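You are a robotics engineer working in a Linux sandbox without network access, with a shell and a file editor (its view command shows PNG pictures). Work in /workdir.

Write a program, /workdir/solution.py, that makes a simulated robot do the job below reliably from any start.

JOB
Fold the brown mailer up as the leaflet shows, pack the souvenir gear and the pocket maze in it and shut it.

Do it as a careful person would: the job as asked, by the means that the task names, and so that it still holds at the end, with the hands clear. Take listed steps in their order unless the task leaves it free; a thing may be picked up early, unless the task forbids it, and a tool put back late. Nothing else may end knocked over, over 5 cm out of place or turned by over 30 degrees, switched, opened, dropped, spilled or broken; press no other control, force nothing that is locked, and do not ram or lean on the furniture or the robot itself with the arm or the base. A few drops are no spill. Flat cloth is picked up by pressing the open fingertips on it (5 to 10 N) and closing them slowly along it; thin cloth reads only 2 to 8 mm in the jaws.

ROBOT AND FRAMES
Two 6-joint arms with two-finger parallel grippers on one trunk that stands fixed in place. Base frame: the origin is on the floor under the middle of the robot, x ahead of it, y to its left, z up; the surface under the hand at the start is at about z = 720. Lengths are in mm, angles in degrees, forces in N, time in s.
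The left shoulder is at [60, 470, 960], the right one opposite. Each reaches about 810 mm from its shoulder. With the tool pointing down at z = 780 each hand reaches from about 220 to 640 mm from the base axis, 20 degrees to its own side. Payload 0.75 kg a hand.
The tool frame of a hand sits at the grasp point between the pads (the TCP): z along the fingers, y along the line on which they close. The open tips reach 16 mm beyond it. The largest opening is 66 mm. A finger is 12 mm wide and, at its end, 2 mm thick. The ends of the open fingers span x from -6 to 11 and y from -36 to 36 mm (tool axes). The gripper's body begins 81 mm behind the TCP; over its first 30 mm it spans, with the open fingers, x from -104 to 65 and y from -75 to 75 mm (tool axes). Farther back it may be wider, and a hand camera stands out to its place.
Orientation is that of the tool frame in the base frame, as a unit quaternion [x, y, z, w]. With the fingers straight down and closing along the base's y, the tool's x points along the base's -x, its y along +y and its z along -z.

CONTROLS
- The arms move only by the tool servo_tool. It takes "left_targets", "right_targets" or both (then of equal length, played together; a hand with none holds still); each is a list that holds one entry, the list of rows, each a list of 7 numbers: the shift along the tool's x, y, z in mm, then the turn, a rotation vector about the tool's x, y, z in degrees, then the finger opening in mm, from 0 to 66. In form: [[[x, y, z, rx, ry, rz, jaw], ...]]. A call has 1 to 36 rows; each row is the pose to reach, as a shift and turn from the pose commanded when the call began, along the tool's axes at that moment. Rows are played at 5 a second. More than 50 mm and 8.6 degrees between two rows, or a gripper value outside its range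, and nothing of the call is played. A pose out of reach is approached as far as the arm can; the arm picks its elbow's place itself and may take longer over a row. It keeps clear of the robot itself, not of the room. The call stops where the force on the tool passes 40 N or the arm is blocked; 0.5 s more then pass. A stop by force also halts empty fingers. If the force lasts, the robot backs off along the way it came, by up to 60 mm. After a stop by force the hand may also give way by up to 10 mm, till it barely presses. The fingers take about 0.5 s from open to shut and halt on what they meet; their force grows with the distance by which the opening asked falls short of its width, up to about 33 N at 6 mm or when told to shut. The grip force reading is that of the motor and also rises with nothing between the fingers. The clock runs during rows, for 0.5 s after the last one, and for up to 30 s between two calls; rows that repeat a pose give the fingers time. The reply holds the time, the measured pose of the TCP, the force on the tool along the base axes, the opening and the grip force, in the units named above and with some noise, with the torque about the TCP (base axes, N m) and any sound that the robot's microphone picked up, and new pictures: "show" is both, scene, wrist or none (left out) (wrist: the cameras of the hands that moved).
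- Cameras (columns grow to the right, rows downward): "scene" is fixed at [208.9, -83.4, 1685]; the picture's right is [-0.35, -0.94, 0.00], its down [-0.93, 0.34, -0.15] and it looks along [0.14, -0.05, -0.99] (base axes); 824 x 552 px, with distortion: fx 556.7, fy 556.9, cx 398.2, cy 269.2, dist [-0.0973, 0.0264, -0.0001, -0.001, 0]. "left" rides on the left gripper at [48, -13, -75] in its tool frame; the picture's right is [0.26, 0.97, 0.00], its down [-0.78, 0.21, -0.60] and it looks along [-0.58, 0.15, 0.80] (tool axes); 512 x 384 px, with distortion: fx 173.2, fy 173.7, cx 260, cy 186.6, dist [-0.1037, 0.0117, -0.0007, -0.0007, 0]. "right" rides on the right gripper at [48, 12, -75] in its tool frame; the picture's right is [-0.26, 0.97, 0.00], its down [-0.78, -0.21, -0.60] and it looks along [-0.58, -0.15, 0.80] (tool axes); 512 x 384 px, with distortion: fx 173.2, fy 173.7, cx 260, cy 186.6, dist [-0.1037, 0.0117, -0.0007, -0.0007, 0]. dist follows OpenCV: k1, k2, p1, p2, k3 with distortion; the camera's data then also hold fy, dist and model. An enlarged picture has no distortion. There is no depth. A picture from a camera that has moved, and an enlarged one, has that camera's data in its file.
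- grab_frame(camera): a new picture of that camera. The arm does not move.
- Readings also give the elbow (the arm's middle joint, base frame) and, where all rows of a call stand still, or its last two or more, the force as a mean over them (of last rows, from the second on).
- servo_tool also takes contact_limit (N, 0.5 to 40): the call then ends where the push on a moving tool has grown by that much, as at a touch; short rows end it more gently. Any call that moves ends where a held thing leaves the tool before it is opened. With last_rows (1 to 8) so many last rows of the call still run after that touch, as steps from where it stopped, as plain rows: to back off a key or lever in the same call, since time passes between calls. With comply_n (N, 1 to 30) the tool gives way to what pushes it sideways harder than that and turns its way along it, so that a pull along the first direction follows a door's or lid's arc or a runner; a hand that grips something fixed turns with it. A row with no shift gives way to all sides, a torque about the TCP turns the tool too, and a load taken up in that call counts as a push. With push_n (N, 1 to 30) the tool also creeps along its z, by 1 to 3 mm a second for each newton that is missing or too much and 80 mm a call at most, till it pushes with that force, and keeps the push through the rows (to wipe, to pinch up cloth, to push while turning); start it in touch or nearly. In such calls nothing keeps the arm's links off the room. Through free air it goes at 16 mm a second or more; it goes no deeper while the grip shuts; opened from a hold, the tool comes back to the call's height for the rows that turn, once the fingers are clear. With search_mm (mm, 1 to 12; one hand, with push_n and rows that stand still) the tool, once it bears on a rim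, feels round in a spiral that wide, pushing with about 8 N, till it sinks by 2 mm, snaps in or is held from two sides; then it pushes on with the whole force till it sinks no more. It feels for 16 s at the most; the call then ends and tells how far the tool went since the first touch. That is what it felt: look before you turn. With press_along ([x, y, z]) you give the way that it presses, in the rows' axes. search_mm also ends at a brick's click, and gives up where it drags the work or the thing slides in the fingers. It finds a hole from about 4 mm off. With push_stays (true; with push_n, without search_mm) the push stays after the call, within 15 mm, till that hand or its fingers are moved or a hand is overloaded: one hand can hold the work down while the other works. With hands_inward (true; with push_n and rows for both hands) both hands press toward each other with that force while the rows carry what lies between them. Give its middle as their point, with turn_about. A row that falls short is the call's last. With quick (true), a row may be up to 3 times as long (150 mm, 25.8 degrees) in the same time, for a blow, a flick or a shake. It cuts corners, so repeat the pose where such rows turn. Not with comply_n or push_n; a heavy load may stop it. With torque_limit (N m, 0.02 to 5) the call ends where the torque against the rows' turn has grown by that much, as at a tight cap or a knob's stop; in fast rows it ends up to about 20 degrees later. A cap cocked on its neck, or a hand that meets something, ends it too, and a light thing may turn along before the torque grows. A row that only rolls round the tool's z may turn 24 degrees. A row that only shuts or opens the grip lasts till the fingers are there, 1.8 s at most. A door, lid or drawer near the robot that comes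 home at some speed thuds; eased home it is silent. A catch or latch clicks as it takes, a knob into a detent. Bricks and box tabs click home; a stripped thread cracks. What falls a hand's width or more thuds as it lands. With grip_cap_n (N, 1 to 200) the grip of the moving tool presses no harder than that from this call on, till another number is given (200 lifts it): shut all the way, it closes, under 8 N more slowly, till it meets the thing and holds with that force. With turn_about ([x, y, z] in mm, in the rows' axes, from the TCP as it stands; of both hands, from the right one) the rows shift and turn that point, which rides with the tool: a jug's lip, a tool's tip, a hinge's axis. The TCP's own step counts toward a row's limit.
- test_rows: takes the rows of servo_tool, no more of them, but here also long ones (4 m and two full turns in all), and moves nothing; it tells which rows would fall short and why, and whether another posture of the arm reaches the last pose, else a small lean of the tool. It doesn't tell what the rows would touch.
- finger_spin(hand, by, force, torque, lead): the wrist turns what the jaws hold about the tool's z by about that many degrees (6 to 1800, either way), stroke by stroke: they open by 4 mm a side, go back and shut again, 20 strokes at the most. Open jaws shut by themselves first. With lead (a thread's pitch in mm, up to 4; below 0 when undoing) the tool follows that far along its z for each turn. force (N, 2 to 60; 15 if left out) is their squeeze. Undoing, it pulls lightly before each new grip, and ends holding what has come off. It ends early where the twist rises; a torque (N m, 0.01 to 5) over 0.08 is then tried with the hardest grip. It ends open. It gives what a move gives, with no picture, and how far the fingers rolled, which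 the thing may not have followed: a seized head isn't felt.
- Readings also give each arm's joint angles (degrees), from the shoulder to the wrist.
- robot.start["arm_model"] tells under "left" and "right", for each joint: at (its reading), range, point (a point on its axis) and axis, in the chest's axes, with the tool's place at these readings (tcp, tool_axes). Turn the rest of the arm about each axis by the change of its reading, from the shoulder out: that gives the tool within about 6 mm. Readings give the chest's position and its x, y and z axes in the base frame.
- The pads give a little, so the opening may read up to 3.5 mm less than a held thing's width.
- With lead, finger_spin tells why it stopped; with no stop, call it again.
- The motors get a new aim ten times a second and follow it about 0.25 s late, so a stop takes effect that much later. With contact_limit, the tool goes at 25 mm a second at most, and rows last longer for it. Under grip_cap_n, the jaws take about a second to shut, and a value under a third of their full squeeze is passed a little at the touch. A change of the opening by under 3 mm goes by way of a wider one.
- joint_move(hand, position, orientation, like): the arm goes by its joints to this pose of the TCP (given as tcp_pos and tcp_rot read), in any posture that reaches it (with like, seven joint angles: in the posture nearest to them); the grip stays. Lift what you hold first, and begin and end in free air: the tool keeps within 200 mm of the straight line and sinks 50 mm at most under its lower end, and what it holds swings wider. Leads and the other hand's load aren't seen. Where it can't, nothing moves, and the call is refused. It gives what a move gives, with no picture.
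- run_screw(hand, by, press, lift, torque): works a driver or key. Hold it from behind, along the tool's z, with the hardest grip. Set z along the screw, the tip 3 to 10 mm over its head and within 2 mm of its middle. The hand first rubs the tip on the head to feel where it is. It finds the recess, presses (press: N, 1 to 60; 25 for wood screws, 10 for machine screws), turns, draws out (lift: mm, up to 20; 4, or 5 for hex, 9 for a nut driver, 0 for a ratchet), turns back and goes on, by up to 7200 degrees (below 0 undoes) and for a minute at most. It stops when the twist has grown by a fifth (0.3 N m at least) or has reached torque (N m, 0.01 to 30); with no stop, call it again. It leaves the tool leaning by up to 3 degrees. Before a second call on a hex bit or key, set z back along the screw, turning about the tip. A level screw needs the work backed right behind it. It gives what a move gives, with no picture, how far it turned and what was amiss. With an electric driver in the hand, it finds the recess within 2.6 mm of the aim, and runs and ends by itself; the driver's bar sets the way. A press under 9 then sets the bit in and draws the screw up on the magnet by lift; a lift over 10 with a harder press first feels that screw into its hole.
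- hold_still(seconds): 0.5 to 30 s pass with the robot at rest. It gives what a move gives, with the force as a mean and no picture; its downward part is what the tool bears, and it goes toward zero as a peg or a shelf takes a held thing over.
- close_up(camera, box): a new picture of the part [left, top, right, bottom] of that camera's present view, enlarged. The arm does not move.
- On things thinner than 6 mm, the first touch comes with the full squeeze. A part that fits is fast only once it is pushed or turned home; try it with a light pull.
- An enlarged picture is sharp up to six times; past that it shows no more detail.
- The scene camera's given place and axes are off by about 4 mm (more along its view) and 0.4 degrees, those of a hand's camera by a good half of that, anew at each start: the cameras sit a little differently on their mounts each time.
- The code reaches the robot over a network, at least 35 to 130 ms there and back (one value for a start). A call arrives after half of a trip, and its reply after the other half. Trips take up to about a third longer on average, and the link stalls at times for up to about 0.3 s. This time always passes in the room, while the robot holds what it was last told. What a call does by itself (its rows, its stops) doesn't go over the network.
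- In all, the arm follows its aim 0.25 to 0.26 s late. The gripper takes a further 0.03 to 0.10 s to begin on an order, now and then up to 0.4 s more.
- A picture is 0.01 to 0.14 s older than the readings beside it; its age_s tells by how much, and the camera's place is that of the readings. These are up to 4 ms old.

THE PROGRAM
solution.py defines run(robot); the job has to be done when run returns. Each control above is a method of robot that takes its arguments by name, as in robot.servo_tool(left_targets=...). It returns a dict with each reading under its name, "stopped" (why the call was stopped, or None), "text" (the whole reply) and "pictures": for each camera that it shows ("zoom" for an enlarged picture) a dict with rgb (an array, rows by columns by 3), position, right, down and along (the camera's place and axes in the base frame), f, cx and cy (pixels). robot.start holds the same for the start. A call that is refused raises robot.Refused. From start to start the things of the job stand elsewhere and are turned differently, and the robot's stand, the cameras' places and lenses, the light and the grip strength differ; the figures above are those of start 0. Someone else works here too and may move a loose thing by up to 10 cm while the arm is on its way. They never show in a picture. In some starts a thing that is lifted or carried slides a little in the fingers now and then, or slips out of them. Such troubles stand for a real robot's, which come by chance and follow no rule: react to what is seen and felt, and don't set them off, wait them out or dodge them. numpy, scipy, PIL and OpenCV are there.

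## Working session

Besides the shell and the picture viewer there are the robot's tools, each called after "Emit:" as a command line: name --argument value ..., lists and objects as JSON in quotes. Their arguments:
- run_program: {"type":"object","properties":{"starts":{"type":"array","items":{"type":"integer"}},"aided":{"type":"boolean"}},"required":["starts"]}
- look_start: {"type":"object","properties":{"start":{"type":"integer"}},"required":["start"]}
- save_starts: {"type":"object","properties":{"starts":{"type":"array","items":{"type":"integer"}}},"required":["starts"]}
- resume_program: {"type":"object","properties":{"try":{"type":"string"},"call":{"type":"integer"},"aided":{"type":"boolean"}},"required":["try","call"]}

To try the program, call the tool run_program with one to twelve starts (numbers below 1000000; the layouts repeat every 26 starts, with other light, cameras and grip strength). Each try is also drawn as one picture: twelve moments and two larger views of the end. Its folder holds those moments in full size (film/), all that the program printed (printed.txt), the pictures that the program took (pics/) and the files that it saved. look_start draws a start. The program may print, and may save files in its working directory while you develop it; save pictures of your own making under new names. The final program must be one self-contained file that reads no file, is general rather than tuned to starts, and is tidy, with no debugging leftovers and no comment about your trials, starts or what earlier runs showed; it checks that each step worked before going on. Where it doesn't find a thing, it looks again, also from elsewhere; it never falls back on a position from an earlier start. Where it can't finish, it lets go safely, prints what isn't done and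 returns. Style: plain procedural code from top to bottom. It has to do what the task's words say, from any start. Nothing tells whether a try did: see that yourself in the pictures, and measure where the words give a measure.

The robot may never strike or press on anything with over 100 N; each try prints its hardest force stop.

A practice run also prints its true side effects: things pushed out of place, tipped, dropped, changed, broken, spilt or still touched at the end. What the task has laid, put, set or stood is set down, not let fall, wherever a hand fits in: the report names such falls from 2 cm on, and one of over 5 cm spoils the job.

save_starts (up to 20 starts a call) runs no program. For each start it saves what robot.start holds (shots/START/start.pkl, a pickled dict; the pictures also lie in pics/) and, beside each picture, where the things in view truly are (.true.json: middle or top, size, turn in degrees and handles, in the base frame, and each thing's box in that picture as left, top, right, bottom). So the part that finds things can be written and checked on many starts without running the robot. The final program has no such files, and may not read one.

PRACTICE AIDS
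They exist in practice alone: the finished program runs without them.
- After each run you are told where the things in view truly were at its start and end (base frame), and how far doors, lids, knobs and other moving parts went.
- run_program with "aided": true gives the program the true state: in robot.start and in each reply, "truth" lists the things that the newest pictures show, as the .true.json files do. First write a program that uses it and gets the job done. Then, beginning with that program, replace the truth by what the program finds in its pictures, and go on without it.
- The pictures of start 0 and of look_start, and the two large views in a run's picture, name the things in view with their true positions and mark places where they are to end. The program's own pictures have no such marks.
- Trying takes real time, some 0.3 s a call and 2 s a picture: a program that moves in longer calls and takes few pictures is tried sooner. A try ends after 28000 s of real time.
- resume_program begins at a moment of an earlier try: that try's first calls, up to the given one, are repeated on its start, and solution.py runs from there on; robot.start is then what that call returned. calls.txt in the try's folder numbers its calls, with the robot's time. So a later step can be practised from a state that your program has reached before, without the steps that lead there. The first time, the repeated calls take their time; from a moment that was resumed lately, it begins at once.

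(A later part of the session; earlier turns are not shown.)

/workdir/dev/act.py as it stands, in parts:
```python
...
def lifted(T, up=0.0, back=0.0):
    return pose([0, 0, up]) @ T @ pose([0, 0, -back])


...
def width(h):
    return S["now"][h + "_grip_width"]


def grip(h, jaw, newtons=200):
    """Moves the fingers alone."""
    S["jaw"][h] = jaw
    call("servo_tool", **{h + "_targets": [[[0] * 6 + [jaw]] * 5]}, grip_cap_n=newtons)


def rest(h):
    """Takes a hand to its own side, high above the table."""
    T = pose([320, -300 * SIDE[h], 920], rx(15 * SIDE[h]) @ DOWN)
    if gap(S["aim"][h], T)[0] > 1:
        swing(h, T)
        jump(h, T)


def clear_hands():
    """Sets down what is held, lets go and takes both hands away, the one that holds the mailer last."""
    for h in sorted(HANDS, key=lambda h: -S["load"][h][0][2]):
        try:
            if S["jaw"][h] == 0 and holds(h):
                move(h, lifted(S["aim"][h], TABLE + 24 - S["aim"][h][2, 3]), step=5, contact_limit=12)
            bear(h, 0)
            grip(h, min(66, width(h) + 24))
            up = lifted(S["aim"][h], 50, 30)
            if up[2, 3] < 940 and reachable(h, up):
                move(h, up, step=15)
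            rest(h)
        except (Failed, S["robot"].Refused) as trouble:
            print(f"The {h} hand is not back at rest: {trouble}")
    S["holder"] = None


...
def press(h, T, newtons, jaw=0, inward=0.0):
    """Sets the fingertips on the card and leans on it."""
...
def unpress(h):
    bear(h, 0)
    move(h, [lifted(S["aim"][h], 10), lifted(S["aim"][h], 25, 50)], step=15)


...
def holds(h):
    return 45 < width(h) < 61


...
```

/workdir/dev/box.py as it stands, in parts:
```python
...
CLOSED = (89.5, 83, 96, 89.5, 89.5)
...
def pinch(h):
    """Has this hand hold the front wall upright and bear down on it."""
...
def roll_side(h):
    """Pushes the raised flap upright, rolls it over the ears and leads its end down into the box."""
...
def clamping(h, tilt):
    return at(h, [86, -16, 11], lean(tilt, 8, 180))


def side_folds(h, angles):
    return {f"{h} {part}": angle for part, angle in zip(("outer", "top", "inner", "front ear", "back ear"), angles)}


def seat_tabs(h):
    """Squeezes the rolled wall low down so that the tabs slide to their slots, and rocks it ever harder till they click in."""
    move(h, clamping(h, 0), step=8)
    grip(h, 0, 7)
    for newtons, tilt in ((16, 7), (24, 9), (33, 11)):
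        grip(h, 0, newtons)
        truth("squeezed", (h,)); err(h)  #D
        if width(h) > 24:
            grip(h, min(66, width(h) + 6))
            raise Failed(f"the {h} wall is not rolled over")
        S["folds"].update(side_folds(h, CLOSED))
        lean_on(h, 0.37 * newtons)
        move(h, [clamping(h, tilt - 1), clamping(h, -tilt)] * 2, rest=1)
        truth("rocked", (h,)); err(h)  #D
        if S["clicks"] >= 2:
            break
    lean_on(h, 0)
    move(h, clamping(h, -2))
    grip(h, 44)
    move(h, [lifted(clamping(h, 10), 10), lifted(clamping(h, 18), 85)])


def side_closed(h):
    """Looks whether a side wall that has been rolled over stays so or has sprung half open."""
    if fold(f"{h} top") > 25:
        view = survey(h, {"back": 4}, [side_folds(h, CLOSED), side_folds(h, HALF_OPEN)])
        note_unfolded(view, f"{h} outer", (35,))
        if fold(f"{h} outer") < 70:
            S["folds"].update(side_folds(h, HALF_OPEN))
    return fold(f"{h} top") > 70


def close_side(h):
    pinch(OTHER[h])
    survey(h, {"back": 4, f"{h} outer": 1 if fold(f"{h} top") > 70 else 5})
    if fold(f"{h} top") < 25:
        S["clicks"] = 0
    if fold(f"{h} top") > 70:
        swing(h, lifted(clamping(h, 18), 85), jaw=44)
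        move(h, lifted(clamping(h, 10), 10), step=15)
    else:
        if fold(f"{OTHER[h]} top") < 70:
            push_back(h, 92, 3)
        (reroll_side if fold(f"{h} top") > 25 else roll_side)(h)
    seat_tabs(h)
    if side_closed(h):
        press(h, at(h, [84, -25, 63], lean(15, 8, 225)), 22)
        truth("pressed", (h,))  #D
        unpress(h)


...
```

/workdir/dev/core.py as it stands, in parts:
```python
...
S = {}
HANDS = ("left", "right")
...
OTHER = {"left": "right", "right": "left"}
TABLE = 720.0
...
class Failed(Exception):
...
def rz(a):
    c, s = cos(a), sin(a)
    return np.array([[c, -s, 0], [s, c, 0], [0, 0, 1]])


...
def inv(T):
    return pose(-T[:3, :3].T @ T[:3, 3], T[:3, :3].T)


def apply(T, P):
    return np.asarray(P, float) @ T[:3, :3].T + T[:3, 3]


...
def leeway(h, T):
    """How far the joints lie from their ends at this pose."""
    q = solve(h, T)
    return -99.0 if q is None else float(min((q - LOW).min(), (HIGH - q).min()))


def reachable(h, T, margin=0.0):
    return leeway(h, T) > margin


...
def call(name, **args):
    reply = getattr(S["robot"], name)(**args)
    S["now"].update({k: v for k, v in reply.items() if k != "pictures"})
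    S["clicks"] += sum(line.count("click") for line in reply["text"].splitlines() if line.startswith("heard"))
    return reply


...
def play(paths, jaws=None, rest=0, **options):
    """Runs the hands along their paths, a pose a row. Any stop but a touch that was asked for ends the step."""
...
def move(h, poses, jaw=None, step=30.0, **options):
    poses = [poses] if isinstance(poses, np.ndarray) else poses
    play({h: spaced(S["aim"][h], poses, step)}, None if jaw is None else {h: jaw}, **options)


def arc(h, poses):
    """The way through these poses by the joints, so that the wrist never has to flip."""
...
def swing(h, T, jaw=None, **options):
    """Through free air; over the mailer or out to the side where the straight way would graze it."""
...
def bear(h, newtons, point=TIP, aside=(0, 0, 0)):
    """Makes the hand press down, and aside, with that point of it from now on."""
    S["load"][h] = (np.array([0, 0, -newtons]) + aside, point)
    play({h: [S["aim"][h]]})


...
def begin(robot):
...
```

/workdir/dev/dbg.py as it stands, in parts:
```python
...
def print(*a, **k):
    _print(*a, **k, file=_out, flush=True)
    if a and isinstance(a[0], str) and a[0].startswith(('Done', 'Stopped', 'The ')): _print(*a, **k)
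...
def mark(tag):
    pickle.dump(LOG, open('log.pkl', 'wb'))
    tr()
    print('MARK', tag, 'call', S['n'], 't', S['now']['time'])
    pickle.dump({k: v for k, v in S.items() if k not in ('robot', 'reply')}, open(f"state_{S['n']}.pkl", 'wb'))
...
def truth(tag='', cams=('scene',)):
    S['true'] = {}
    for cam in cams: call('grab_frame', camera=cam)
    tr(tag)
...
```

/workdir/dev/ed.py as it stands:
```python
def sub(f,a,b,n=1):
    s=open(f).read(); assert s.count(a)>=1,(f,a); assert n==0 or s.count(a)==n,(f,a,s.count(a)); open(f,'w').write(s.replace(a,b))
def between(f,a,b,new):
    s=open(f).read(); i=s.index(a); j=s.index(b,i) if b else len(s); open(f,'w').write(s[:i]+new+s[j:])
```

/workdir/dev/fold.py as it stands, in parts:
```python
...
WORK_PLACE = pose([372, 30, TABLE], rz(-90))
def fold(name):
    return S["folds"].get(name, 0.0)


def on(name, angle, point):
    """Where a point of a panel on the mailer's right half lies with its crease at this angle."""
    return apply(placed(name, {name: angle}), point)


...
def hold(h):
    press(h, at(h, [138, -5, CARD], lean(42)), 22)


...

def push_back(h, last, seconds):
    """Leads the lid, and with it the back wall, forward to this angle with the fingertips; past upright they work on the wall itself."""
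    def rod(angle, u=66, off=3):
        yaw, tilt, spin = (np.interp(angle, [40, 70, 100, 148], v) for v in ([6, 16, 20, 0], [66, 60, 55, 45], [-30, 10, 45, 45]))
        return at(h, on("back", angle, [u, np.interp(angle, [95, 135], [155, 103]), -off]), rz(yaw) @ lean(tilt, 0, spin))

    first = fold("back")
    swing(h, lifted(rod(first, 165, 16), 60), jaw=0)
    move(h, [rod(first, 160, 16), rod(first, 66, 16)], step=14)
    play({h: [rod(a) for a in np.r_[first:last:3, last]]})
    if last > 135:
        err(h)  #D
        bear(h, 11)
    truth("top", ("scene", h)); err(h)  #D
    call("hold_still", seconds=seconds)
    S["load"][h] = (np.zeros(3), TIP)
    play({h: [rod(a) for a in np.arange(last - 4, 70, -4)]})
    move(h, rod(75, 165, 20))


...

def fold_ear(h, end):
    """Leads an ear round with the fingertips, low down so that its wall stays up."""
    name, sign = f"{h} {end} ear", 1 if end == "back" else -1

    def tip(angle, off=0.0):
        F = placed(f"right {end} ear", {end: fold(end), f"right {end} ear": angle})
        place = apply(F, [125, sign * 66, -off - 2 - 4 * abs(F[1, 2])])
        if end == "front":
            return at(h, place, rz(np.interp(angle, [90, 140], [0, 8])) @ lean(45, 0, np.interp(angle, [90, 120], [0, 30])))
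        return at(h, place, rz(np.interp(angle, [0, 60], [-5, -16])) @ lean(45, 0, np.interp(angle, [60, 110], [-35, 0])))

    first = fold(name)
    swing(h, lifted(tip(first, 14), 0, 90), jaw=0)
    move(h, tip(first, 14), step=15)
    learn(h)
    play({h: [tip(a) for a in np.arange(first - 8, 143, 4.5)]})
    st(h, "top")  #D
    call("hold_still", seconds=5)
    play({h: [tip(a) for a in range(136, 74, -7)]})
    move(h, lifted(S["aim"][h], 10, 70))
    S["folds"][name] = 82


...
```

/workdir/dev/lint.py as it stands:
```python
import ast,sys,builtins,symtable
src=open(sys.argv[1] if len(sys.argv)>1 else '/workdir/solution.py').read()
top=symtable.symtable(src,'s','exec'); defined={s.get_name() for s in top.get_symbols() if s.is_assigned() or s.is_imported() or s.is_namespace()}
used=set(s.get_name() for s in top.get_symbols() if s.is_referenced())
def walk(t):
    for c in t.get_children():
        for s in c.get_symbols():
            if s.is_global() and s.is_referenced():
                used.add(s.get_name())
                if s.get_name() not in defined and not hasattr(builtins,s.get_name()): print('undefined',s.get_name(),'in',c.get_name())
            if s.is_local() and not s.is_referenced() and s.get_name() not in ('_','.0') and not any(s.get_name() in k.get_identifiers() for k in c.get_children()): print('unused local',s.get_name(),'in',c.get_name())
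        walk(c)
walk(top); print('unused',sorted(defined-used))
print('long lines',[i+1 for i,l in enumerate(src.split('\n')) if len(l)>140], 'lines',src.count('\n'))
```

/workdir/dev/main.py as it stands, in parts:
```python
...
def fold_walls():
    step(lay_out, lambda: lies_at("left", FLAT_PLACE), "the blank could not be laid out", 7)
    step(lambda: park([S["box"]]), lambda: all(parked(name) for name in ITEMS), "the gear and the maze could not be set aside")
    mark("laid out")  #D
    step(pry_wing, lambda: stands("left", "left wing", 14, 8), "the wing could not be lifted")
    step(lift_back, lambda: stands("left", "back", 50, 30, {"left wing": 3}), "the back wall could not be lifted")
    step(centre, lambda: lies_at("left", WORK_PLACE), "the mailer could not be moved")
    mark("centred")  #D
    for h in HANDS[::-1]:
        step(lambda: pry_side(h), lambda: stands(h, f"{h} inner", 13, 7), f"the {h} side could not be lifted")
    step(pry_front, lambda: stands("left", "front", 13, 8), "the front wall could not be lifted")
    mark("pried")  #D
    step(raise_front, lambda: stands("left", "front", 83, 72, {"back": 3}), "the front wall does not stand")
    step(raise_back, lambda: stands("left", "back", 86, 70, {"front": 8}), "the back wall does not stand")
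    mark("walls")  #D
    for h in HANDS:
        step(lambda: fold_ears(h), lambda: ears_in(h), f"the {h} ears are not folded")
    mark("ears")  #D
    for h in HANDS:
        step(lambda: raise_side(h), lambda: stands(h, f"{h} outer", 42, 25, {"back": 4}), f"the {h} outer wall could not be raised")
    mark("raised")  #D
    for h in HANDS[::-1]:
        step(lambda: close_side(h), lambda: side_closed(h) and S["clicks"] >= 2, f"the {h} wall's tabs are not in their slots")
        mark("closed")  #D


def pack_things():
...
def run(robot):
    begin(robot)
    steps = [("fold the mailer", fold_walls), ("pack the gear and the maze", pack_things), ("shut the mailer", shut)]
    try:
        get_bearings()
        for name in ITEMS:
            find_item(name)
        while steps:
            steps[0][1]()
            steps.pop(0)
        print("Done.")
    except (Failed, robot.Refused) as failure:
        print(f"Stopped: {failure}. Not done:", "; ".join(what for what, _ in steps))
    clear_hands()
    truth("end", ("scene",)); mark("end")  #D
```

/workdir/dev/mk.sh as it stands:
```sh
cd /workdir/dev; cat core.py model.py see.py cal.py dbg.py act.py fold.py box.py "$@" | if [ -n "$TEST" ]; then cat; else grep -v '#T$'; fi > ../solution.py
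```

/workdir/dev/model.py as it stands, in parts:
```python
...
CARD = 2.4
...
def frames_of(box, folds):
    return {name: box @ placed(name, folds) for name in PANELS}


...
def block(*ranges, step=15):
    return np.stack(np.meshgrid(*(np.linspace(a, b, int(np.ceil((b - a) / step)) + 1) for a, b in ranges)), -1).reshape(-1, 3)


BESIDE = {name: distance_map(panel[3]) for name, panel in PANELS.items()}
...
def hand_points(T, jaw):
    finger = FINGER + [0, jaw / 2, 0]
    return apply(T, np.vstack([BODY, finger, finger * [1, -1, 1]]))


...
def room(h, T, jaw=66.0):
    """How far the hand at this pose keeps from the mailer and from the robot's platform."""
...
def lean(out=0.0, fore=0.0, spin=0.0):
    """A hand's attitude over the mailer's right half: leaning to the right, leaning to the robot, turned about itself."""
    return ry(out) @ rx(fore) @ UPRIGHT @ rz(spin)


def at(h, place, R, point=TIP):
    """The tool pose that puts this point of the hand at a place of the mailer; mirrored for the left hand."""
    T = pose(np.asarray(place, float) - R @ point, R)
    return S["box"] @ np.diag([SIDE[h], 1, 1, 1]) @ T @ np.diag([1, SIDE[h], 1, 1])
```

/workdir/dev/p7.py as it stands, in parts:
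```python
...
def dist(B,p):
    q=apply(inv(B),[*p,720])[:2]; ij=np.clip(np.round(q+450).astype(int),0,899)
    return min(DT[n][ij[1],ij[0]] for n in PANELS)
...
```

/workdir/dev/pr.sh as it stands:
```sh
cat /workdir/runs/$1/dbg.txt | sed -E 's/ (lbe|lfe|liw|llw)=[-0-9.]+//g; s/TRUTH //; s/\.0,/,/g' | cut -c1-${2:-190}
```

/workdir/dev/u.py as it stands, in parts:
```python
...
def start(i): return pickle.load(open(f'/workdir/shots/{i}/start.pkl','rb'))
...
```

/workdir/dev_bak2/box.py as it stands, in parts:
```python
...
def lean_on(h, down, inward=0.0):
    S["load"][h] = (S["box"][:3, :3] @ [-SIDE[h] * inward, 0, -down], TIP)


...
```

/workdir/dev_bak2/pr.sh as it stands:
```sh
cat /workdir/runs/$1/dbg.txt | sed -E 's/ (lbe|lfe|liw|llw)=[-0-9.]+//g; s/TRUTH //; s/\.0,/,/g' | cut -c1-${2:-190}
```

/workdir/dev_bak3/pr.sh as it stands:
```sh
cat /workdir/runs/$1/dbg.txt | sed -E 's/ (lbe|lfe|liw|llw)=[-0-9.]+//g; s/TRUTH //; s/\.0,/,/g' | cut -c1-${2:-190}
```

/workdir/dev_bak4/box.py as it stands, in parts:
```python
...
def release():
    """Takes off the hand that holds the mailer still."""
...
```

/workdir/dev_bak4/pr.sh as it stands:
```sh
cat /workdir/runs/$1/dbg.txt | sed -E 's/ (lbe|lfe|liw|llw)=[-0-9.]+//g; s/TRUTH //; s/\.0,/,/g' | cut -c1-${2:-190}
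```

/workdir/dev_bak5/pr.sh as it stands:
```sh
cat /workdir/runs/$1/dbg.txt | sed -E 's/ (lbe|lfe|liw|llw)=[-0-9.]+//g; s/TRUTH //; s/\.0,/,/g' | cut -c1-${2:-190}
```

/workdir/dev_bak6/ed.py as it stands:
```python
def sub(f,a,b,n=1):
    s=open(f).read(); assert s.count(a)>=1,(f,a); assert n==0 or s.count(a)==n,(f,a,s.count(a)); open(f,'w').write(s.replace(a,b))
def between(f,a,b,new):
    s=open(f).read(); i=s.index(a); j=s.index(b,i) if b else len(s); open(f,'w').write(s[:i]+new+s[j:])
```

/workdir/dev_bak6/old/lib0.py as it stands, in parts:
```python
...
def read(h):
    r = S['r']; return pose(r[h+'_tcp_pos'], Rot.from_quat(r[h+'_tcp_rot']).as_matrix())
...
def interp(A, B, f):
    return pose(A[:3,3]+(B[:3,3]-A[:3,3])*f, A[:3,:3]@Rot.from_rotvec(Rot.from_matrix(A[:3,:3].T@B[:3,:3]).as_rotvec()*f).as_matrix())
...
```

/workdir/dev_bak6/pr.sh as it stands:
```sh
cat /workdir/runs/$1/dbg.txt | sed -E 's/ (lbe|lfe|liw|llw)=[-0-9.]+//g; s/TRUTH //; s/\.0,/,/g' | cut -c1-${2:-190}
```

View /workdir/runs/078_start108/film.png

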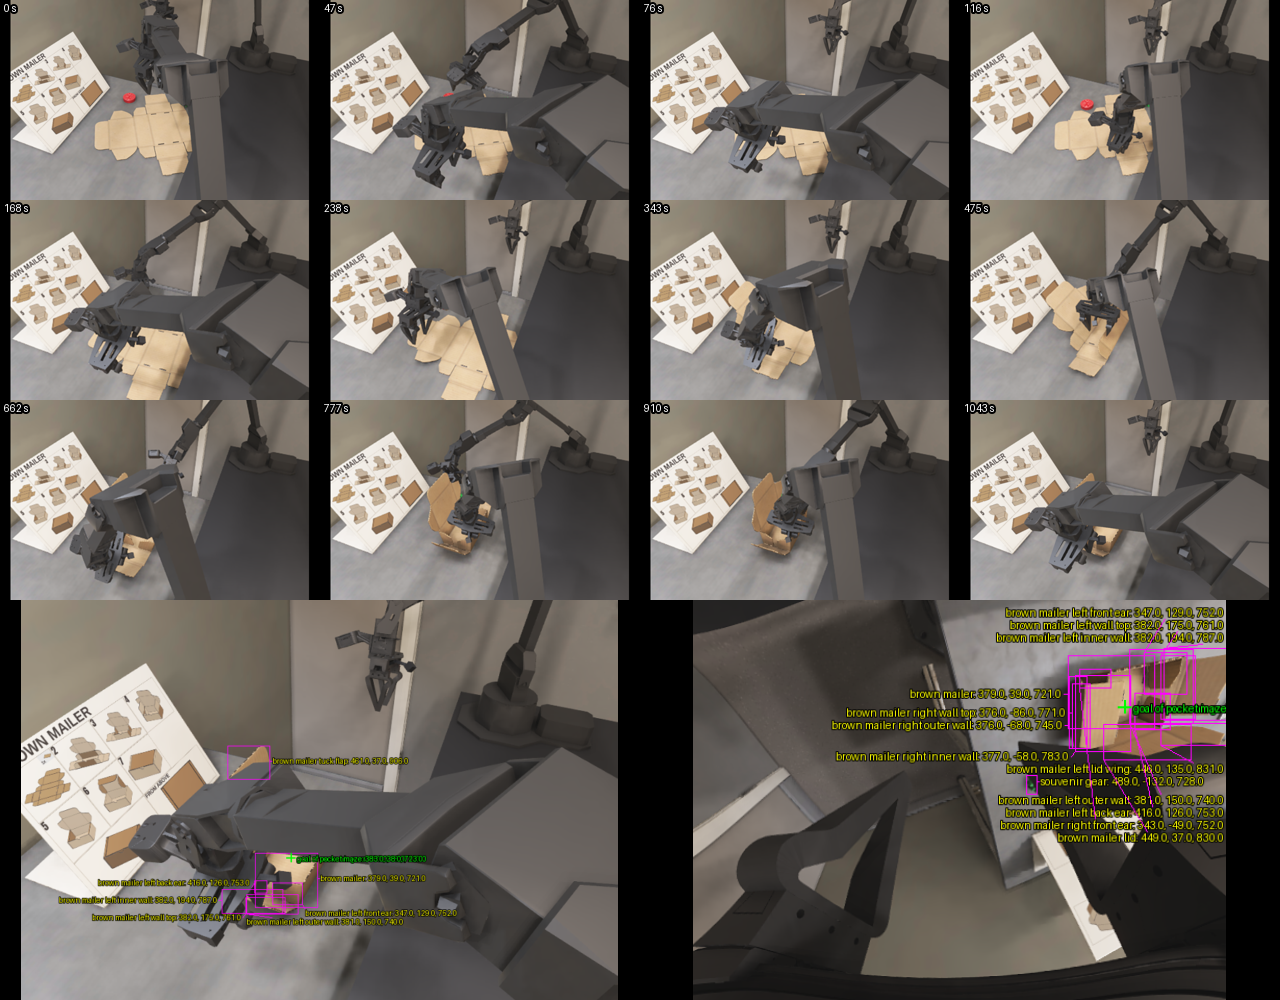

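```bash
cd /workdir; sh dev/pr.sh 077_start20 170 | awk '/MARK pried/{f=1} /MARK raised/{f=0} f' | sed -E 's/\[[-0-9., ]+\] [-0-9.]+ [-0-9.None]+ //' | grep -v "^  fit\|probe\|^press"; for d in runs/075_start* runs/077_start*; do echo -n "${d##*/}: "; awk '/MARK pried/{f=1} f' $d/dbg.txt | grep -E "^top|^swept|^squeezed|^rocked|MARK walls|MARK ears|MARK closed" | awk '/MARK closed/{exit} {b="";t="";for(i=1;i<=NF;i++){if($i~/^bw=/)b=substr($i,4); if($i~/^rwt=/)t=substr($i,5)} if($1=="top"&&b+0>100) printf "max %s | ",b; else if($1=="swept"||$1=="rocked") printf "%s %s/%s  ",substr($1,1,2),b,t}'; echo; done
```

```text
MARK pried call 211 t 371.6
touch j66.2 g0.1 F[-8.4 -8.2  2.2] bw=41.0 fw=12.5 riw=14.5
 l tip [-50.3 -76.1   8.9] err [-0.3 -4.6  0. ] rot [-0.5  0.  -0.1] F [-8.4 -8.2  2.2] w 66.2 0.1
top j66.2 g0.3 F[-6.2 -7.4  8.7] bw=40.9 fw=139.5 rfe=-8.2 riw=14.5
survey bw=40.9 fw=82.7 riw=14.5
 l tip [-66.1  18.8  36.4] err [-0.1  9.5  8.5] rot [ 0.9 -0.8  1.1] F [0.  5.6 7.4] w 0.0 24.9
top bw=141.4 rbe=-8.2 riw=14.5
 l tip [-66.2  17.7  33.2] err [-0.2  8.5  5.3] rot [ 0.4 -0.7  1.4] F [ 0.3  4.4 14.9] w 0.0 25.2
survey bw=82.8 fw=82.7 rbe=-7.1 riw=14.5
 None None None 
MARK walls call 254 t 466.8
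survey bw=82.8 fw=82.7 riw=14.5
top j0.2 g25.6 F[-4.6 -5.7  4.2] bw=82.8 fw=77.3 rbe=-7.1 riw=14.4
top j0.2 g25.2 F[-6.8 -5.1  4.4] bw=78.9 fw=77.1 rbe=-7.0 riw=14.4
survey bw=77.1 fw=77.1 rbe=-7.0 riw=14.4
survey rbe=-7.0 riw=14.4
top j0.0 g25.1 F[ 5.5 -4.5  4.4] bw=77.1 fw=75.5 rbe=-7.0 rfe=141.0 riw=14.4
top j0.0 g25.1 F[ 7.  -4.5  4.5] bw=79.3 fw=75.4 rbe=133.8 rfe=82.7 riw=14.4
survey bw=75.4 fw=75.4 rbe=78.7 rfe=82.7 riw=14.4
 None None None 
MARK ears call 298 t 591.4
survey bw=75.4 fw=75.4 rbe=78.7 rfe=82.7 riw=14.4
pinched j2.2 g31.9 F[-1.9  3.   5.5] bw=75.1 fw=76.2 rbe=78.7 rfe=82.6 riw=14.4
survey bw=75.1 fw=90.8 rbe=78.7 rfe=82.6 riw=14.4
top j66.0 g0.1 F[-5.5 -6.8  2.7] bw=75.1 fw=90.5 low=88.0 lwt=7.4 rbe=78.7 rfe=82.6 riw=14.3
 l tip [-52.7   0.2 130.3] err [0.3 0.2 0.2] rot [-0.  -0.1 -0.1] F [-5.5 -6.8  2.7] w 66.0 0.1
survey bw=75.1 fw=90.9 low=50.0 rbe=78.7 rfe=82.6 riw=14.3
survey bw=75.2 fw=83.1 low=46.7 rbe=78.7 rfe=82.6 riw=14.3
pinched j2.2 g32.1 F[0.8 1.2 7.7] bw=75.3 fw=80.7 low=46.7 rbe=78.7 rfe=82.6
survey bw=75.3 fw=89.4 low=45.1 rbe=78.7 rfe=82.6
top j65.8 g0.0 F[ 7.1 -4.9  3.5] bw=75.3 fw=90.0 low=45.1 rbe=88.9 rfe=82.6 riw=24.3 row=88.2 rwt=7.5
 r tip [ 53.1   1.1 130. ] err [ 0.2  1.1 -0.2] rot [-0.1  0.2 -0.1] F [ 7.1 -4.9  3.5] w 65.8 0.0
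survey bw=75.2 fw=90.1 low=45.1 rbe=78.7 rfe=86.0 riw=15.3 row=50.9
 None None None 
075_start11: max 142.4 | sw /77.1  ro 83.8/79.9  
075_start13: max 141.8 | sw /65.5  ro 82.4/80.2  
075_start19: max 142.3 | sw /70.5  ro 82.7/80.5  
075_start2: max 141.9 | sw /79.9  ro 84.4/79.9  
075_start27: max 141.4 | sw 82.8/4.6  sw 83.4/29.6  sw 83.4/29.5  sw 83.5/29.7  
075_start32: max 141.7 | sw /69.7  ro 82.7/79.6  
075_start33: max 141.9 | sw /78.5  ro 84.3/80.0  
075_start35: max 142.0 | sw /66.9  ro 81.8/71.1  ro 82.0/72.6  ro 82.1/73.8  
075_start38: max 141.6 | sw /67.4  ro 82.0/72.9  ro 82.1/74.4  ro 82.4/79.8  
075_start47: max 141.4 | sw /68.6  ro 82.3/75.4  ro 82.5/77.7  ro 82.8/79.6  
075_start48: max 141.8 | sw /71.8  ro 83.3/80.9  
075_start50: max 141.9 | sw /79.2  ro 84.0/79.6  
077_start11: max 141.9 | sw /77.8  ro 82.8/79.6  
077_start15: max 142.3 | sw 82.1/80.6  ro 82.5/80.5  
077_start16: max 141.4 | sw 81.7/76.0  ro 82.4/77.6  ro 82.7/80.2  
077_start20: max 141.4 | sw 80.7/66.1  ro 81.8/71.6  ro 82.0/74.2  ro 82.4/77.6  
077_start23: max 141.5 | sw 81.5/75.0  ro 82.8/79.9  
077_start25: max 141.8 | sw 81.0/69.5  ro 81.9/72.9  ro 82.4/78.0  ro 82.7/79.6  
```

```bash
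cd /workdir; grep -h "short by" runs/*/dbg.txt runs/*/printed.txt 2>/dev/null | cut -c1-330 | sed -E 's/^TEXT [0-9]+ //' | sort | uniq | head -12; sh dev/pr.sh 075_start35 150 | awk '/MARK raised/{f=1} /MARK closed/{exit} f' | grep -E "^(upright|led|squeezed|rocked|pressed|swept|TEXT|stopped|MARK|The|Stopped|survey| r tip)" | sed -E 's/ \[[-0-9., ]+\] [-0-9.]+ [-0-9.None]+ / /' | cut -c1-130
```

```text
["left hand out of reach, approached as far as the arm can: row 1 (row 1: the arm would meet the robot's body; short by 10.0 mm and 2.0 degrees)"]
["left hand out of reach, approached as far as the arm can: row 1 (row 1: the arm would meet the robot's body; short by 11.0 mm and 1.0 degrees)"]
["left hand out of reach, approached as far as the arm can: row 1 (row 1: the arm would meet the robot's body; short by 11.0 mm and 2.0 degrees)"]
["left hand out of reach, approached as far as the arm can: row 1 (row 1: the arm would meet the robot's body; short by 12.0 mm and 0.0 degrees)"]
["left hand out of reach, approached as far as the arm can: row 1 (row 1: the arm would meet the robot's body; short by 12.0 mm and 2.0 degrees)"]
["left hand out of reach, approached as far as the arm can: row 1 (row 1: the arm would meet the robot's body; short by 13.0 mm and 1.0 degrees)"]
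["left hand out of reach, approached as far as the arm can: row 1 (row 1: the arm would meet the robot's body; short by 13.0 mm and 2.0 degrees)"]
["left hand out of reach, approached as far as the arm can: row 1 (row 1: the arm would meet the robot's body; short by 14.0 mm and 2.0 degrees)"]
["left hand out of reach, approached as far as the arm can: row 1 (row 1: the arm would meet the robot's body; short by 15.0 mm and 2.0 degrees)"]
["left hand out of reach, approached as far as the arm can: row 1 (row 1: the arm would meet the robot's body; short by 8.0 mm and 1.0 degrees)"]
["left hand out of reach, approached as far as the arm can: row 17 (row 17: the arm would meet the robot's body; short by 3.0 mm and 0.0 degrees)"]
["left hand out of reach, approached as far as the arm can: row 2 (row 2: the arm would meet the robot's body; short by 4.0 mm and 0.0 degrees)"]
MARK raised call 397 t 814.2
survey bw=74.9 fw=90.0 low=45.2 rfe=85.8 riw=16.0
survey bw=74.9 fw=90.1 low=45.2 rfe=85.8 riw=16.0 row=45.4
 r tip [ 68.3  52.9 101.7] err [ 2.3 -0.1 -2.1] rot [-0.2 -0.3 -0.1] F [-5.3 10.5 -5.5] w 0.0 25.3
swept fw=90.0 low=43.7 rbe=89.5 rfe=89.5 riw=63.4 row=89.8 rwt=66.9
 r tip [100.8 -29.1  45.4] err [-0.3 -0.4  0.2] rot [0.1 0.4 0.1] F [-2.5  2.5  8.7] w 66.0 0.1
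squeezed bw=81.6 fw=90.0 low=43.7 rbe=89.5 rfe=89.5 riw=110.7 row=90.0 rwt=69.4
 r tip [ 85.4 -18.3  11.1] err [-0.6 -2.3  0.1] rot [ 0.4 -0.3 -0.1] F [ 7.1 -5.   1.7] w 8.2 21.7
rocked bw=81.8 fw=89.9 low=43.7 rbe=89.9 rfe=89.8 riw=109.0 row=90.4 rwt=71.1
 r tip [ 86.1 -18.2   9.7] err [ 0.1 -2.2 -1.3] rot [ 0.   0.4 -1.1] F [ 7.6 -5.2  7.6] w 9.3 17.1
squeezed bw=81.8 fw=89.8 low=43.7 rbe=89.9 rfe=89.8 riw=109.0 row=90.4 rwt=71.1
 r tip [ 86.1 -18.1   9.7] err [ 0.1 -2.1 -1.3] rot [ 0.1  0.3 -0.9] F [ 7.2 -4.4  7.7] w 9.3 17.3
rocked bw=82.0 fw=89.1 low=43.7 rbe=90.0 rfe=89.9 riw=107.6 row=90.4 rwt=72.6
 r tip [ 86.9 -16.4   8.4] err [ 0.9 -0.4 -2.6] rot [ 0.1  0.3 -0.9] F [ 6.5 -1.9  8.7] w 10.1 21.0
squeezed bw=82.0 fw=89.1 low=43.7 rbe=90.1 rfe=89.9 riw=107.7 row=90.5 rwt=72.5
 r tip [ 86.8 -16.    8.7] err [ 0.8 -0.  -2.3] rot [ 0.   0.1 -0.8] F [1.5 0.5 9.4] w 10.0 33.0
rocked bw=82.1 fw=88.7 low=43.7 rbe=90.0 rfe=89.9 riw=106.4 row=90.5 rwt=73.8
 r tip [ 87.6 -13.9  10.2] err [ 1.6  2.1 -0.8] rot [-0.3  0.5 -0.4] F [16.3 -4.7 14.8] w 10.2 33.4
survey bw=82.1 fw=89.5 low=43.7 rbe=89.5 rfe=89.5 riw=107.0 row=89.8 rwt=72.0
pressed bw=82.3 fw=89.6 low=43.7 rbe=89.5 rfe=89.6 riw=99.6 row=90.0 rwt=79.6
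TEXT 442 ['heard: click, click']
survey bw=82.6 fw=89.7 low=43.7 rbe=89.5 rfe=89.5 riw=99.4 row=89.6 rwt=79.8
```

```bash
cd /workdir/dev; cat > v1.py <<'EOF'
from ov import *
from scipy.spatial import cKDTree
S.update(box=WORK_PLACE, offset={h:np.zeros(6) for h in HANDS}, folds={"front":90,"back":82,"left wing":14,"left outer":42,"left inner":15,"left front ear":81,"left back ear":80,**side_folds("right",CLOSED)})
BD=np.vstack([block((-20, 20), (-75, 75), (-101, -76),step=4), block((-113, -62), (-24, 24), (-138, -100),step=4), block((20, 64), (-24, 24), (-96, -73),step=4), block((-30, 30), (-30, 30), (-215, -100),step=4)])
def pts(T,j): return np.vstack([hand_points(T,j),apply(T,BD)])
def d(A,ja,B,jb):
    P,Q=pts(A,ja),pts(B,jb); dist,i=cKDTree(P).query(Q); k=dist.argmin()
    return round(dist[k]), apply(inv(A),P[i[k]]).round(), apply(inv(B),Q[k]).round()
for u,l in ((48,20),(48,25),(56,20),(56,25),(62,22)):
    T=at("left", on("front", 90, [u, -90.4, CARD / 2]), lean(l, 0, -90))
    f=dict(S["folds"]); 
    P=apply(T,BD); r=99
    for name,F in frames_of(S["box"],S["folds"]).items():
        if name=="front": continue
        Q=apply(inv(F),pts(T,3)); c=np.clip(np.round(Q[:,:2]+300),0,599).astype(int)
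        x=np.hypot(BESIDE[name][c[:,1],c[:,0]],Q[:,2]-1.2).min()
        if x<r: r,w=x,name
    print(u,l,"room",round(r),w,"leeway",round(leeway("left",T)),[ (t,d(T,3,clamping("right",t),9)[0]) for t in (0,-7,-9,-11)], d(T,3,clamping("right",-11),9)[1:])
for b in (82,86,88,90):
    S["folds"]["back"]=b
    print(b,[round(min(np.hypot(BESIDE[n][(c:=np.clip(np.round((Q:=apply(inv(F),pts(clamping("right",t),9)))[:,:2]+300),0,599).astype(int))[:,1],c[:,0]],Q[:,2]-1.2).min() for n,F in frames_of(S["box"],S["folds"]).items() if n in("lid","right wing","tuck","back"))) for t in (10,0,-11)])
EOF
python v1.py
```

```text
48 20 room 12 left front ear leeway 26 [(0, 35), (-7, 13), (-9, 7), (-11, 0)] (array([-113.,    8., -100.]), array([   0.,  -30., -172.]))
48 25 room 9 left front ear leeway 23 [(0, 48), (-7, 26), (-9, 19), (-11, 12)] (array([-113.,  -16., -100.]), array([ -22.,  -30., -183.]))
56 20 room 6 left front ear leeway 26 [(0, 43), (-7, 21), (-9, 15), (-11, 8)] (array([-113.,   24., -100.]), array([  15.,  -30., -172.]))
56 25 room 5 left front ear leeway 22 [(0, 56), (-7, 34), (-9, 27), (-11, 20)] (array([-113.,   -8., -100.]), array([ -14.,  -30., -183.]))
62 22 room 0 left front ear leeway 24 [(0, 54), (-7, 32), (-9, 25), (-11, 19)] (array([-113.,   -4., -100.]), array([ -10.,  -30., -179.]))
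82 [34, 35, 34]
86 [27, 27, 27]
88 [23, 24, 23]
90 [20, 20, 20]
```

```bash
cd /workdir; for d in runs/075_start* runs/077_start*; do echo -n "${d##*/}: "; awk '/MARK pried/{f=1} f' $d/dbg.txt | awk '/MARK closed/{exit} /MARK/{printf "[%s] ",$2} /TRUTH/{b="";for(i=1;i<=NF;i++){if($i~/^bw=/)b=substr($i,4)} if(b!=""&&b!=last&&b+0>60){printf "%s%s ", ($1=="survey"?"":substr($1,1,2)":"), b; last=b}}' | sed -E 's/\[pried\]//; s/\[walls\].*\[raised\]/ .. /' | cut -c1-170; echo; done | grep -v '^$'
```

```text
075_start11:  to:142.4 83.2  ..  to:90.5 sq:83.8 
075_start13:  to:141.8 83.5  ..  to:91.6 sq:82.0 ro:82.4 82.6 
075_start19:  to:142.3 83.3  ..  to:91.4 sq:82.7 82.8 
075_start2:  to:141.9 82.9  ..  sq:84.5 ro:84.4 
075_start27:  to:141.4 82.9  ..  to:90.8 up:82.8 sq:82.0 80.4 pi:80.0 to:91.0 up:83.5 sw:83.4 sq:83.0 81.6 pi:81.1 to:91.3 up:83.4 sq:82.9 81.7 pi:81.4 81.3 to:90.9 up:83.6 sw:83.5 sq
075_start32:  to:141.7 83.3  ..  to:90.5 sq:82.7 
075_start33:  to:141.9 83.4  ..  to:91.1 sq:84.3 84.2 
075_start35:  to:142.0 82.7  ..  to:91.3 sq:81.6 ro:81.8 ro:82.0 ro:82.1 pr:82.3 82.6 
075_start38:  to:141.6 82.6  ..  to:91.2 sq:81.9 ro:82.0 ro:82.1 sq:82.2 ro:82.4 
075_start47:  to:141.4 82.5  ..  to:90.1 sq:82.3 ro:82.5 ro:82.8 
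075_start48:  to:141.8 83.5  ..  to:90.6 sq:83.3 
075_start50:  to:141.9 82.9  ..  sq:84.0 
077_start11:  to:141.9 83.1  ..  to:91.1 83.3 82.0 pi:81.4 to:90.5 up:82.4 le:82.6 sq:82.8 82.9 
077_start15:  to:142.3 83.0  ..  to:92.6 sw:82.1 83.7 83.1 pi:82.2 82.1 to:91.0 up:82.0 le:82.2 ro:82.5 pr:82.6 82.8 
077_start16:  to:141.4 82.4  ..  to:92.6 sw:81.7 82.9 82.4 pi:81.8 81.5 to:90.9 up:81.6 le:81.9 sq:82.1 ro:82.4 sq:82.5 ro:82.7 82.8 
077_start20:  to:141.4 82.8  ..  to:91.0 sw:80.7 81.5 81.0 pi:80.6 to:90.9 up:81.7 le:81.5 sq:81.6 ro:81.8 ro:82.0 sq:82.1 ro:82.4 82.3 pr:82.5 82.7 
077_start23:  to:141.5 82.9  ..  to:90.3 sw:81.5 83.3 81.8 pi:81.2 to:90.4 up:81.8 le:82.6 sq:82.9 ro:82.8 82.9 
077_start25:  to:141.8 82.7  ..  to:90.5 sw:81.0 82.5 82.0 pi:81.8 81.7 to:90.6 up:80.7 le:81.0 sq:81.6 ro:81.9 ro:82.4 ro:82.7 82.8 
```

```bash
cd /workdir/dev; python - <<'EOF'
from ed import *
between('fold.py','def push_back(h, last, seconds):','def fold_ear(h, end):','''def behind_lid(h, angle, u=66, off=3):
    """The pose with the fingertips behind the lid when the back wall is at this angle; past upright they are on the wall itself."""
    yaw, tilt, spin = (np.interp(angle, [40, 70, 100, 148], v) for v in ([6, 16, 20, 0], [66, 60, 55, 45], [-30, 10, 45, 45]))
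    return at(h, on("back", angle, [u, np.interp(angle, [95, 135], [155, 103]), -off]), rz(yaw) @ lean(tilt, 0, spin))


def push_back(h, last):
    """Leads the lid, and with it the back wall, forward to this angle."""
    first = fold("back")
    swing(h, lifted(behind_lid(h, first, 165, 16), 60), jaw=0)
    move(h, [behind_lid(h, first, 160, 16), behind_lid(h, first, 66, 16)], step=14)
    play({h: [behind_lid(h, a) for a in np.r_[first:last:3, last]]})


def leave_back(h, first):
    """Lets the back wall spring back gently from this angle."""
    truth("top", ("scene", h)); err(h)  #D
    lean_on(h, 0)
    play({h: [behind_lid(h, a) for a in np.arange(first - 4, 70, -4)]})
    move(h, behind_lid(h, 75, 165, 20))


def raise_back():
    """Takes the back wall far enough over for it to spring back to upright."""
    hold("right")
    push_back("left", 153)
    bear("left", 11)
    call("hold_still", seconds=25)
    leave_back("left", 153)
    unpress("right")
    rest("right")
    S["folds"]["front"] -= 6


''')
between('box.py','def seat_tabs(h):','def side_closed(h):','''def rock(h, newtons):
    """Rocks the clamped wall, which works its tabs down, unless they have clicked in."""
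    if S["clicks"] < 2:
        grip(h, 0, newtons)
        truth("squeezed", (h,)); err(h)  #D
        lean_on(h, 0.37 * newtons)
        move(h, [clamping(h, 2 + newtons / 4), clamping(h, -7)] * 2, rest=1)
        truth("rocked", (h,)); err(h)  #D


def seat_tabs(h):
    """Squeezes the rolled wall low down so that the tabs slide to their slots, and rocks it ever harder till they click in."""
    move(h, clamping(h, 0), step=8)
    grip(h, 0, 7)
    grip(h, 0, 16)
    if width(h) > 24:
        grip(h, min(66, width(h) + 6))
        raise Failed(f"the {h} wall is not rolled over")
    S["folds"].update(side_folds(h, CLOSED))
    rock(h, 16)
    # Till one side is shut the back wall leans back, and its ear can prop the wall's top up.
    propped = S["clicks"] < 2 and fold(f"{OTHER[h]} top") < 70
    if propped:
        move(h, clamping(h, 0))
        release()
        push_back(OTHER[h], 90)
    for newtons in (16, 24, 33):
        rock(h, newtons)
    if propped:
        move(h, clamping(h, 0))
        leave_back(OTHER[h], 90)
        pinch(OTHER[h])
        rock(h, 24)
    lean_on(h, 0)
    move(h, clamping(h, -2))
    grip(h, 44)
    move(h, [lifted(clamping(h, 10), 10), lifted(clamping(h, 18), 85)])


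''')
sub('box.py','''            push_back(h, 92, 3)
''','''            push_back(h, 92 - 7 * S["stress"])  #T
            if not S["stress"]:  #T
              push_back(h, 92)
            call("hold_still", seconds=3)
            leave_back(h, 92)
''')
EOF
grep -n "def pinch" -A24 box.py | head -30
```

```text
9:def pinch(h):
10-    """Has this hand hold the front wall upright and bear down on it."""
11:    def pinching(angle):
12-        return at(h, on("front", angle, [48, -90.4, CARD / 2]), rx(min(90 - angle, 12)) @ lean(20, 0, -90))
13-
14-    for _ in range(3):
15-        if S["holder"] == (h, "front"):
16-            return
17-        release()
18-        rest(OTHER[h])
19-        survey(h, {"front": 4, "back": 4})
20-        T = pinching(fold("front"))
21-        swing(h, lifted(T, 70), jaw=44)
22-        move(h, T, step=15)
23-        learn(h)
24-        grip(h, 0)
25-        st(h, "pinched")  #D
26-        S["holder"] = (h, "front")
27-        if 1.2 < width(h) < 8:
28-            bear(h, 12)
29-            move(h, pinching(90), step=3)
30-            S["folds"]["front"] = 90
31-            return
32-        release()
33-    raise Failed("the front wall could not be held")
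34-
35-
```

```bash
cd /workdir/dev; python - <<'EOF'
from ed import *
sub('box.py','''        leave_back(OTHER[h], 90)
        pinch(OTHER[h])
        rock(h, 24)
''','''        leave_back(OTHER[h], 90)
''')
sub('box.py','''            push_back(h, 92 - 7 * S["stress"])  #T
            if not S["stress"]:  #T
              push_back(h, 92)
            call("hold_still", seconds=3)
            leave_back(h, 92)
''','''            if S["stress"]: push_back(h, 84); leave_back(h, 84); return_early = roll_side(h); seat_tabs(h); side_closed(h); press(h, at(h, [84, -25, 63], lean(15, 8, 225)), 22); truth("pressed", (h,)); unpress(h); return  #T
            push_back(h, 92)
            call("hold_still", seconds=3)
            leave_back(h, 92)
''')
between('act.py','def clear_hands():','POSTS = ','''def clear_hand(h):
    if S["jaw"][h] == 0 and holds(h):
        move(h, lifted(S["aim"][h], TABLE + 24 - S["aim"][h][2, 3]), step=5, contact_limit=12)
    bear(h, 0)
    grip(h, min(66, width(h) + 24))
    up = lifted(S["aim"][h], 50, 30)
    if up[2, 3] < 940 and reachable(h, up):
        move(h, up, step=15)
    rest(h)


def clear_hands():
    """Sets down what is held, lets go and takes both hands away, the one that holds the mailer last."""
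    waiting = sorted(HANDS, key=lambda h: -S["load"][h][0][2])
    for h in waiting * 3:
        try:
            if h in waiting:
                clear_hand(h)
                waiting.remove(h)
        except (Failed, S["robot"].Refused) as trouble:
            print(f"The {h} hand is not back at rest yet: {trouble}")
    S["holder"] = None


def attempt(act):
    """What the act returns; None if it breaks off."""
    try:
        return act()
    except (Failed, S["robot"].Refused) as trouble:
        print(f"The step broke off: {trouble}")
        clear_hands()
        return None


def step(act, done, what, tries=4):
    """Does a step of the job till a look shows it done."""
    for _ in range(tries):
        attempt(act)
        verdict = attempt(done)
        if done() if verdict is None else verdict:
            return
        release()
    raise Failed(what)


''')
sub('main.py','''        mark("closed")  #D
''','''        mark("closed")  #D
        if S["stress"] or S["short"]: raise Failed("test end")  #T
''')
sub('main.py','''    begin(robot)
''','''    begin(robot)
    c = [t for t in robot.start["truth"] if t["name"] == "brown mailer"]; c = np.array(c[0]["centre"][:2]) if c else np.zeros(2)  #T
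    d = np.linalg.norm(c - [(388, 223), (325, -11), (299, 157)], axis=1); S["stress"] = d.min() > 4; S["short"] = d[2] > 4; print("stress", S["stress"], c)  #T
''')
EOF
TEST=1 sh mk.sh main.py; python lint.py | grep -v "unused local"; python - <<'EOF'
import pickle,glob,json
for s in (1,3,4,9,12,20,25):
    for f in glob.glob(f'/workdir/shots/{s}/start.pkl'):
        d=pickle.load(open(f,'rb')); print(s, [k for k in d][:30] if s==1 else '', 'truth' in d)
EOF
cat > v2.py <<'EOF'
from ov import *
exec(open('v1.py').read().split("for u,l in")[0].split("from ov import *")[1])
for a in (70,75,82,90):
    T=behind_lid("left",a); print(a, round(leeway("left",T)), [d(T,0,clamping("right",t),9)[0] for t in (10,0,-7)], round(leeway("left",behind_lid("left",a,165,16))))
A=lifted(at("left", on("front", 90, [48, -90.4, CARD / 2]), lean(20, 0, -90)),25,50); B=lifted(behind_lid("left",75,165,16),60)
print([ (d(T,30,clamping("right",0),9)[0], round(room("left",T,0))) for T in [A]+arc("left",[A,B])])
EOF
python v2.py
```

```text
unused ['distance_map', 'edge_samples', 'os', 'restore', 'run']
long lines [816, 823, 835, 842, 846, 849, 1560, 1917] lines 1930
1 ['stopped', 'text', 'time', 'left_tcp_pos', 'left_tcp_rot', 'left_contact_force', 'left_moment', 'left_grip_width', 'left_grip_force', 'left_joint angles', 'left_elbow', 'right_tcp_pos', 'right_tcp_rot', 'right_contact_force', 'right_moment', 'right_grip_width', 'right_grip_force', 'right_joint angles', 'right_elbow', 'chest position', 'chest axes', 'pictures', 'arm_model'] False
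3  False
4  False
9  False
12  False
20  False
25  False
70 19 [136, 124, 117] 21
75 21 [130, 117, 111] 23
82 23 [121, 108, 101] 25
90 25 [113, 99, 91] 28
[(55, 48), (64, 44), (79, 39), (91, 24), (98, 23), (107, 13), (120, 9), (137, 6), (155, 11), (177, 29), (203, 54)]
```

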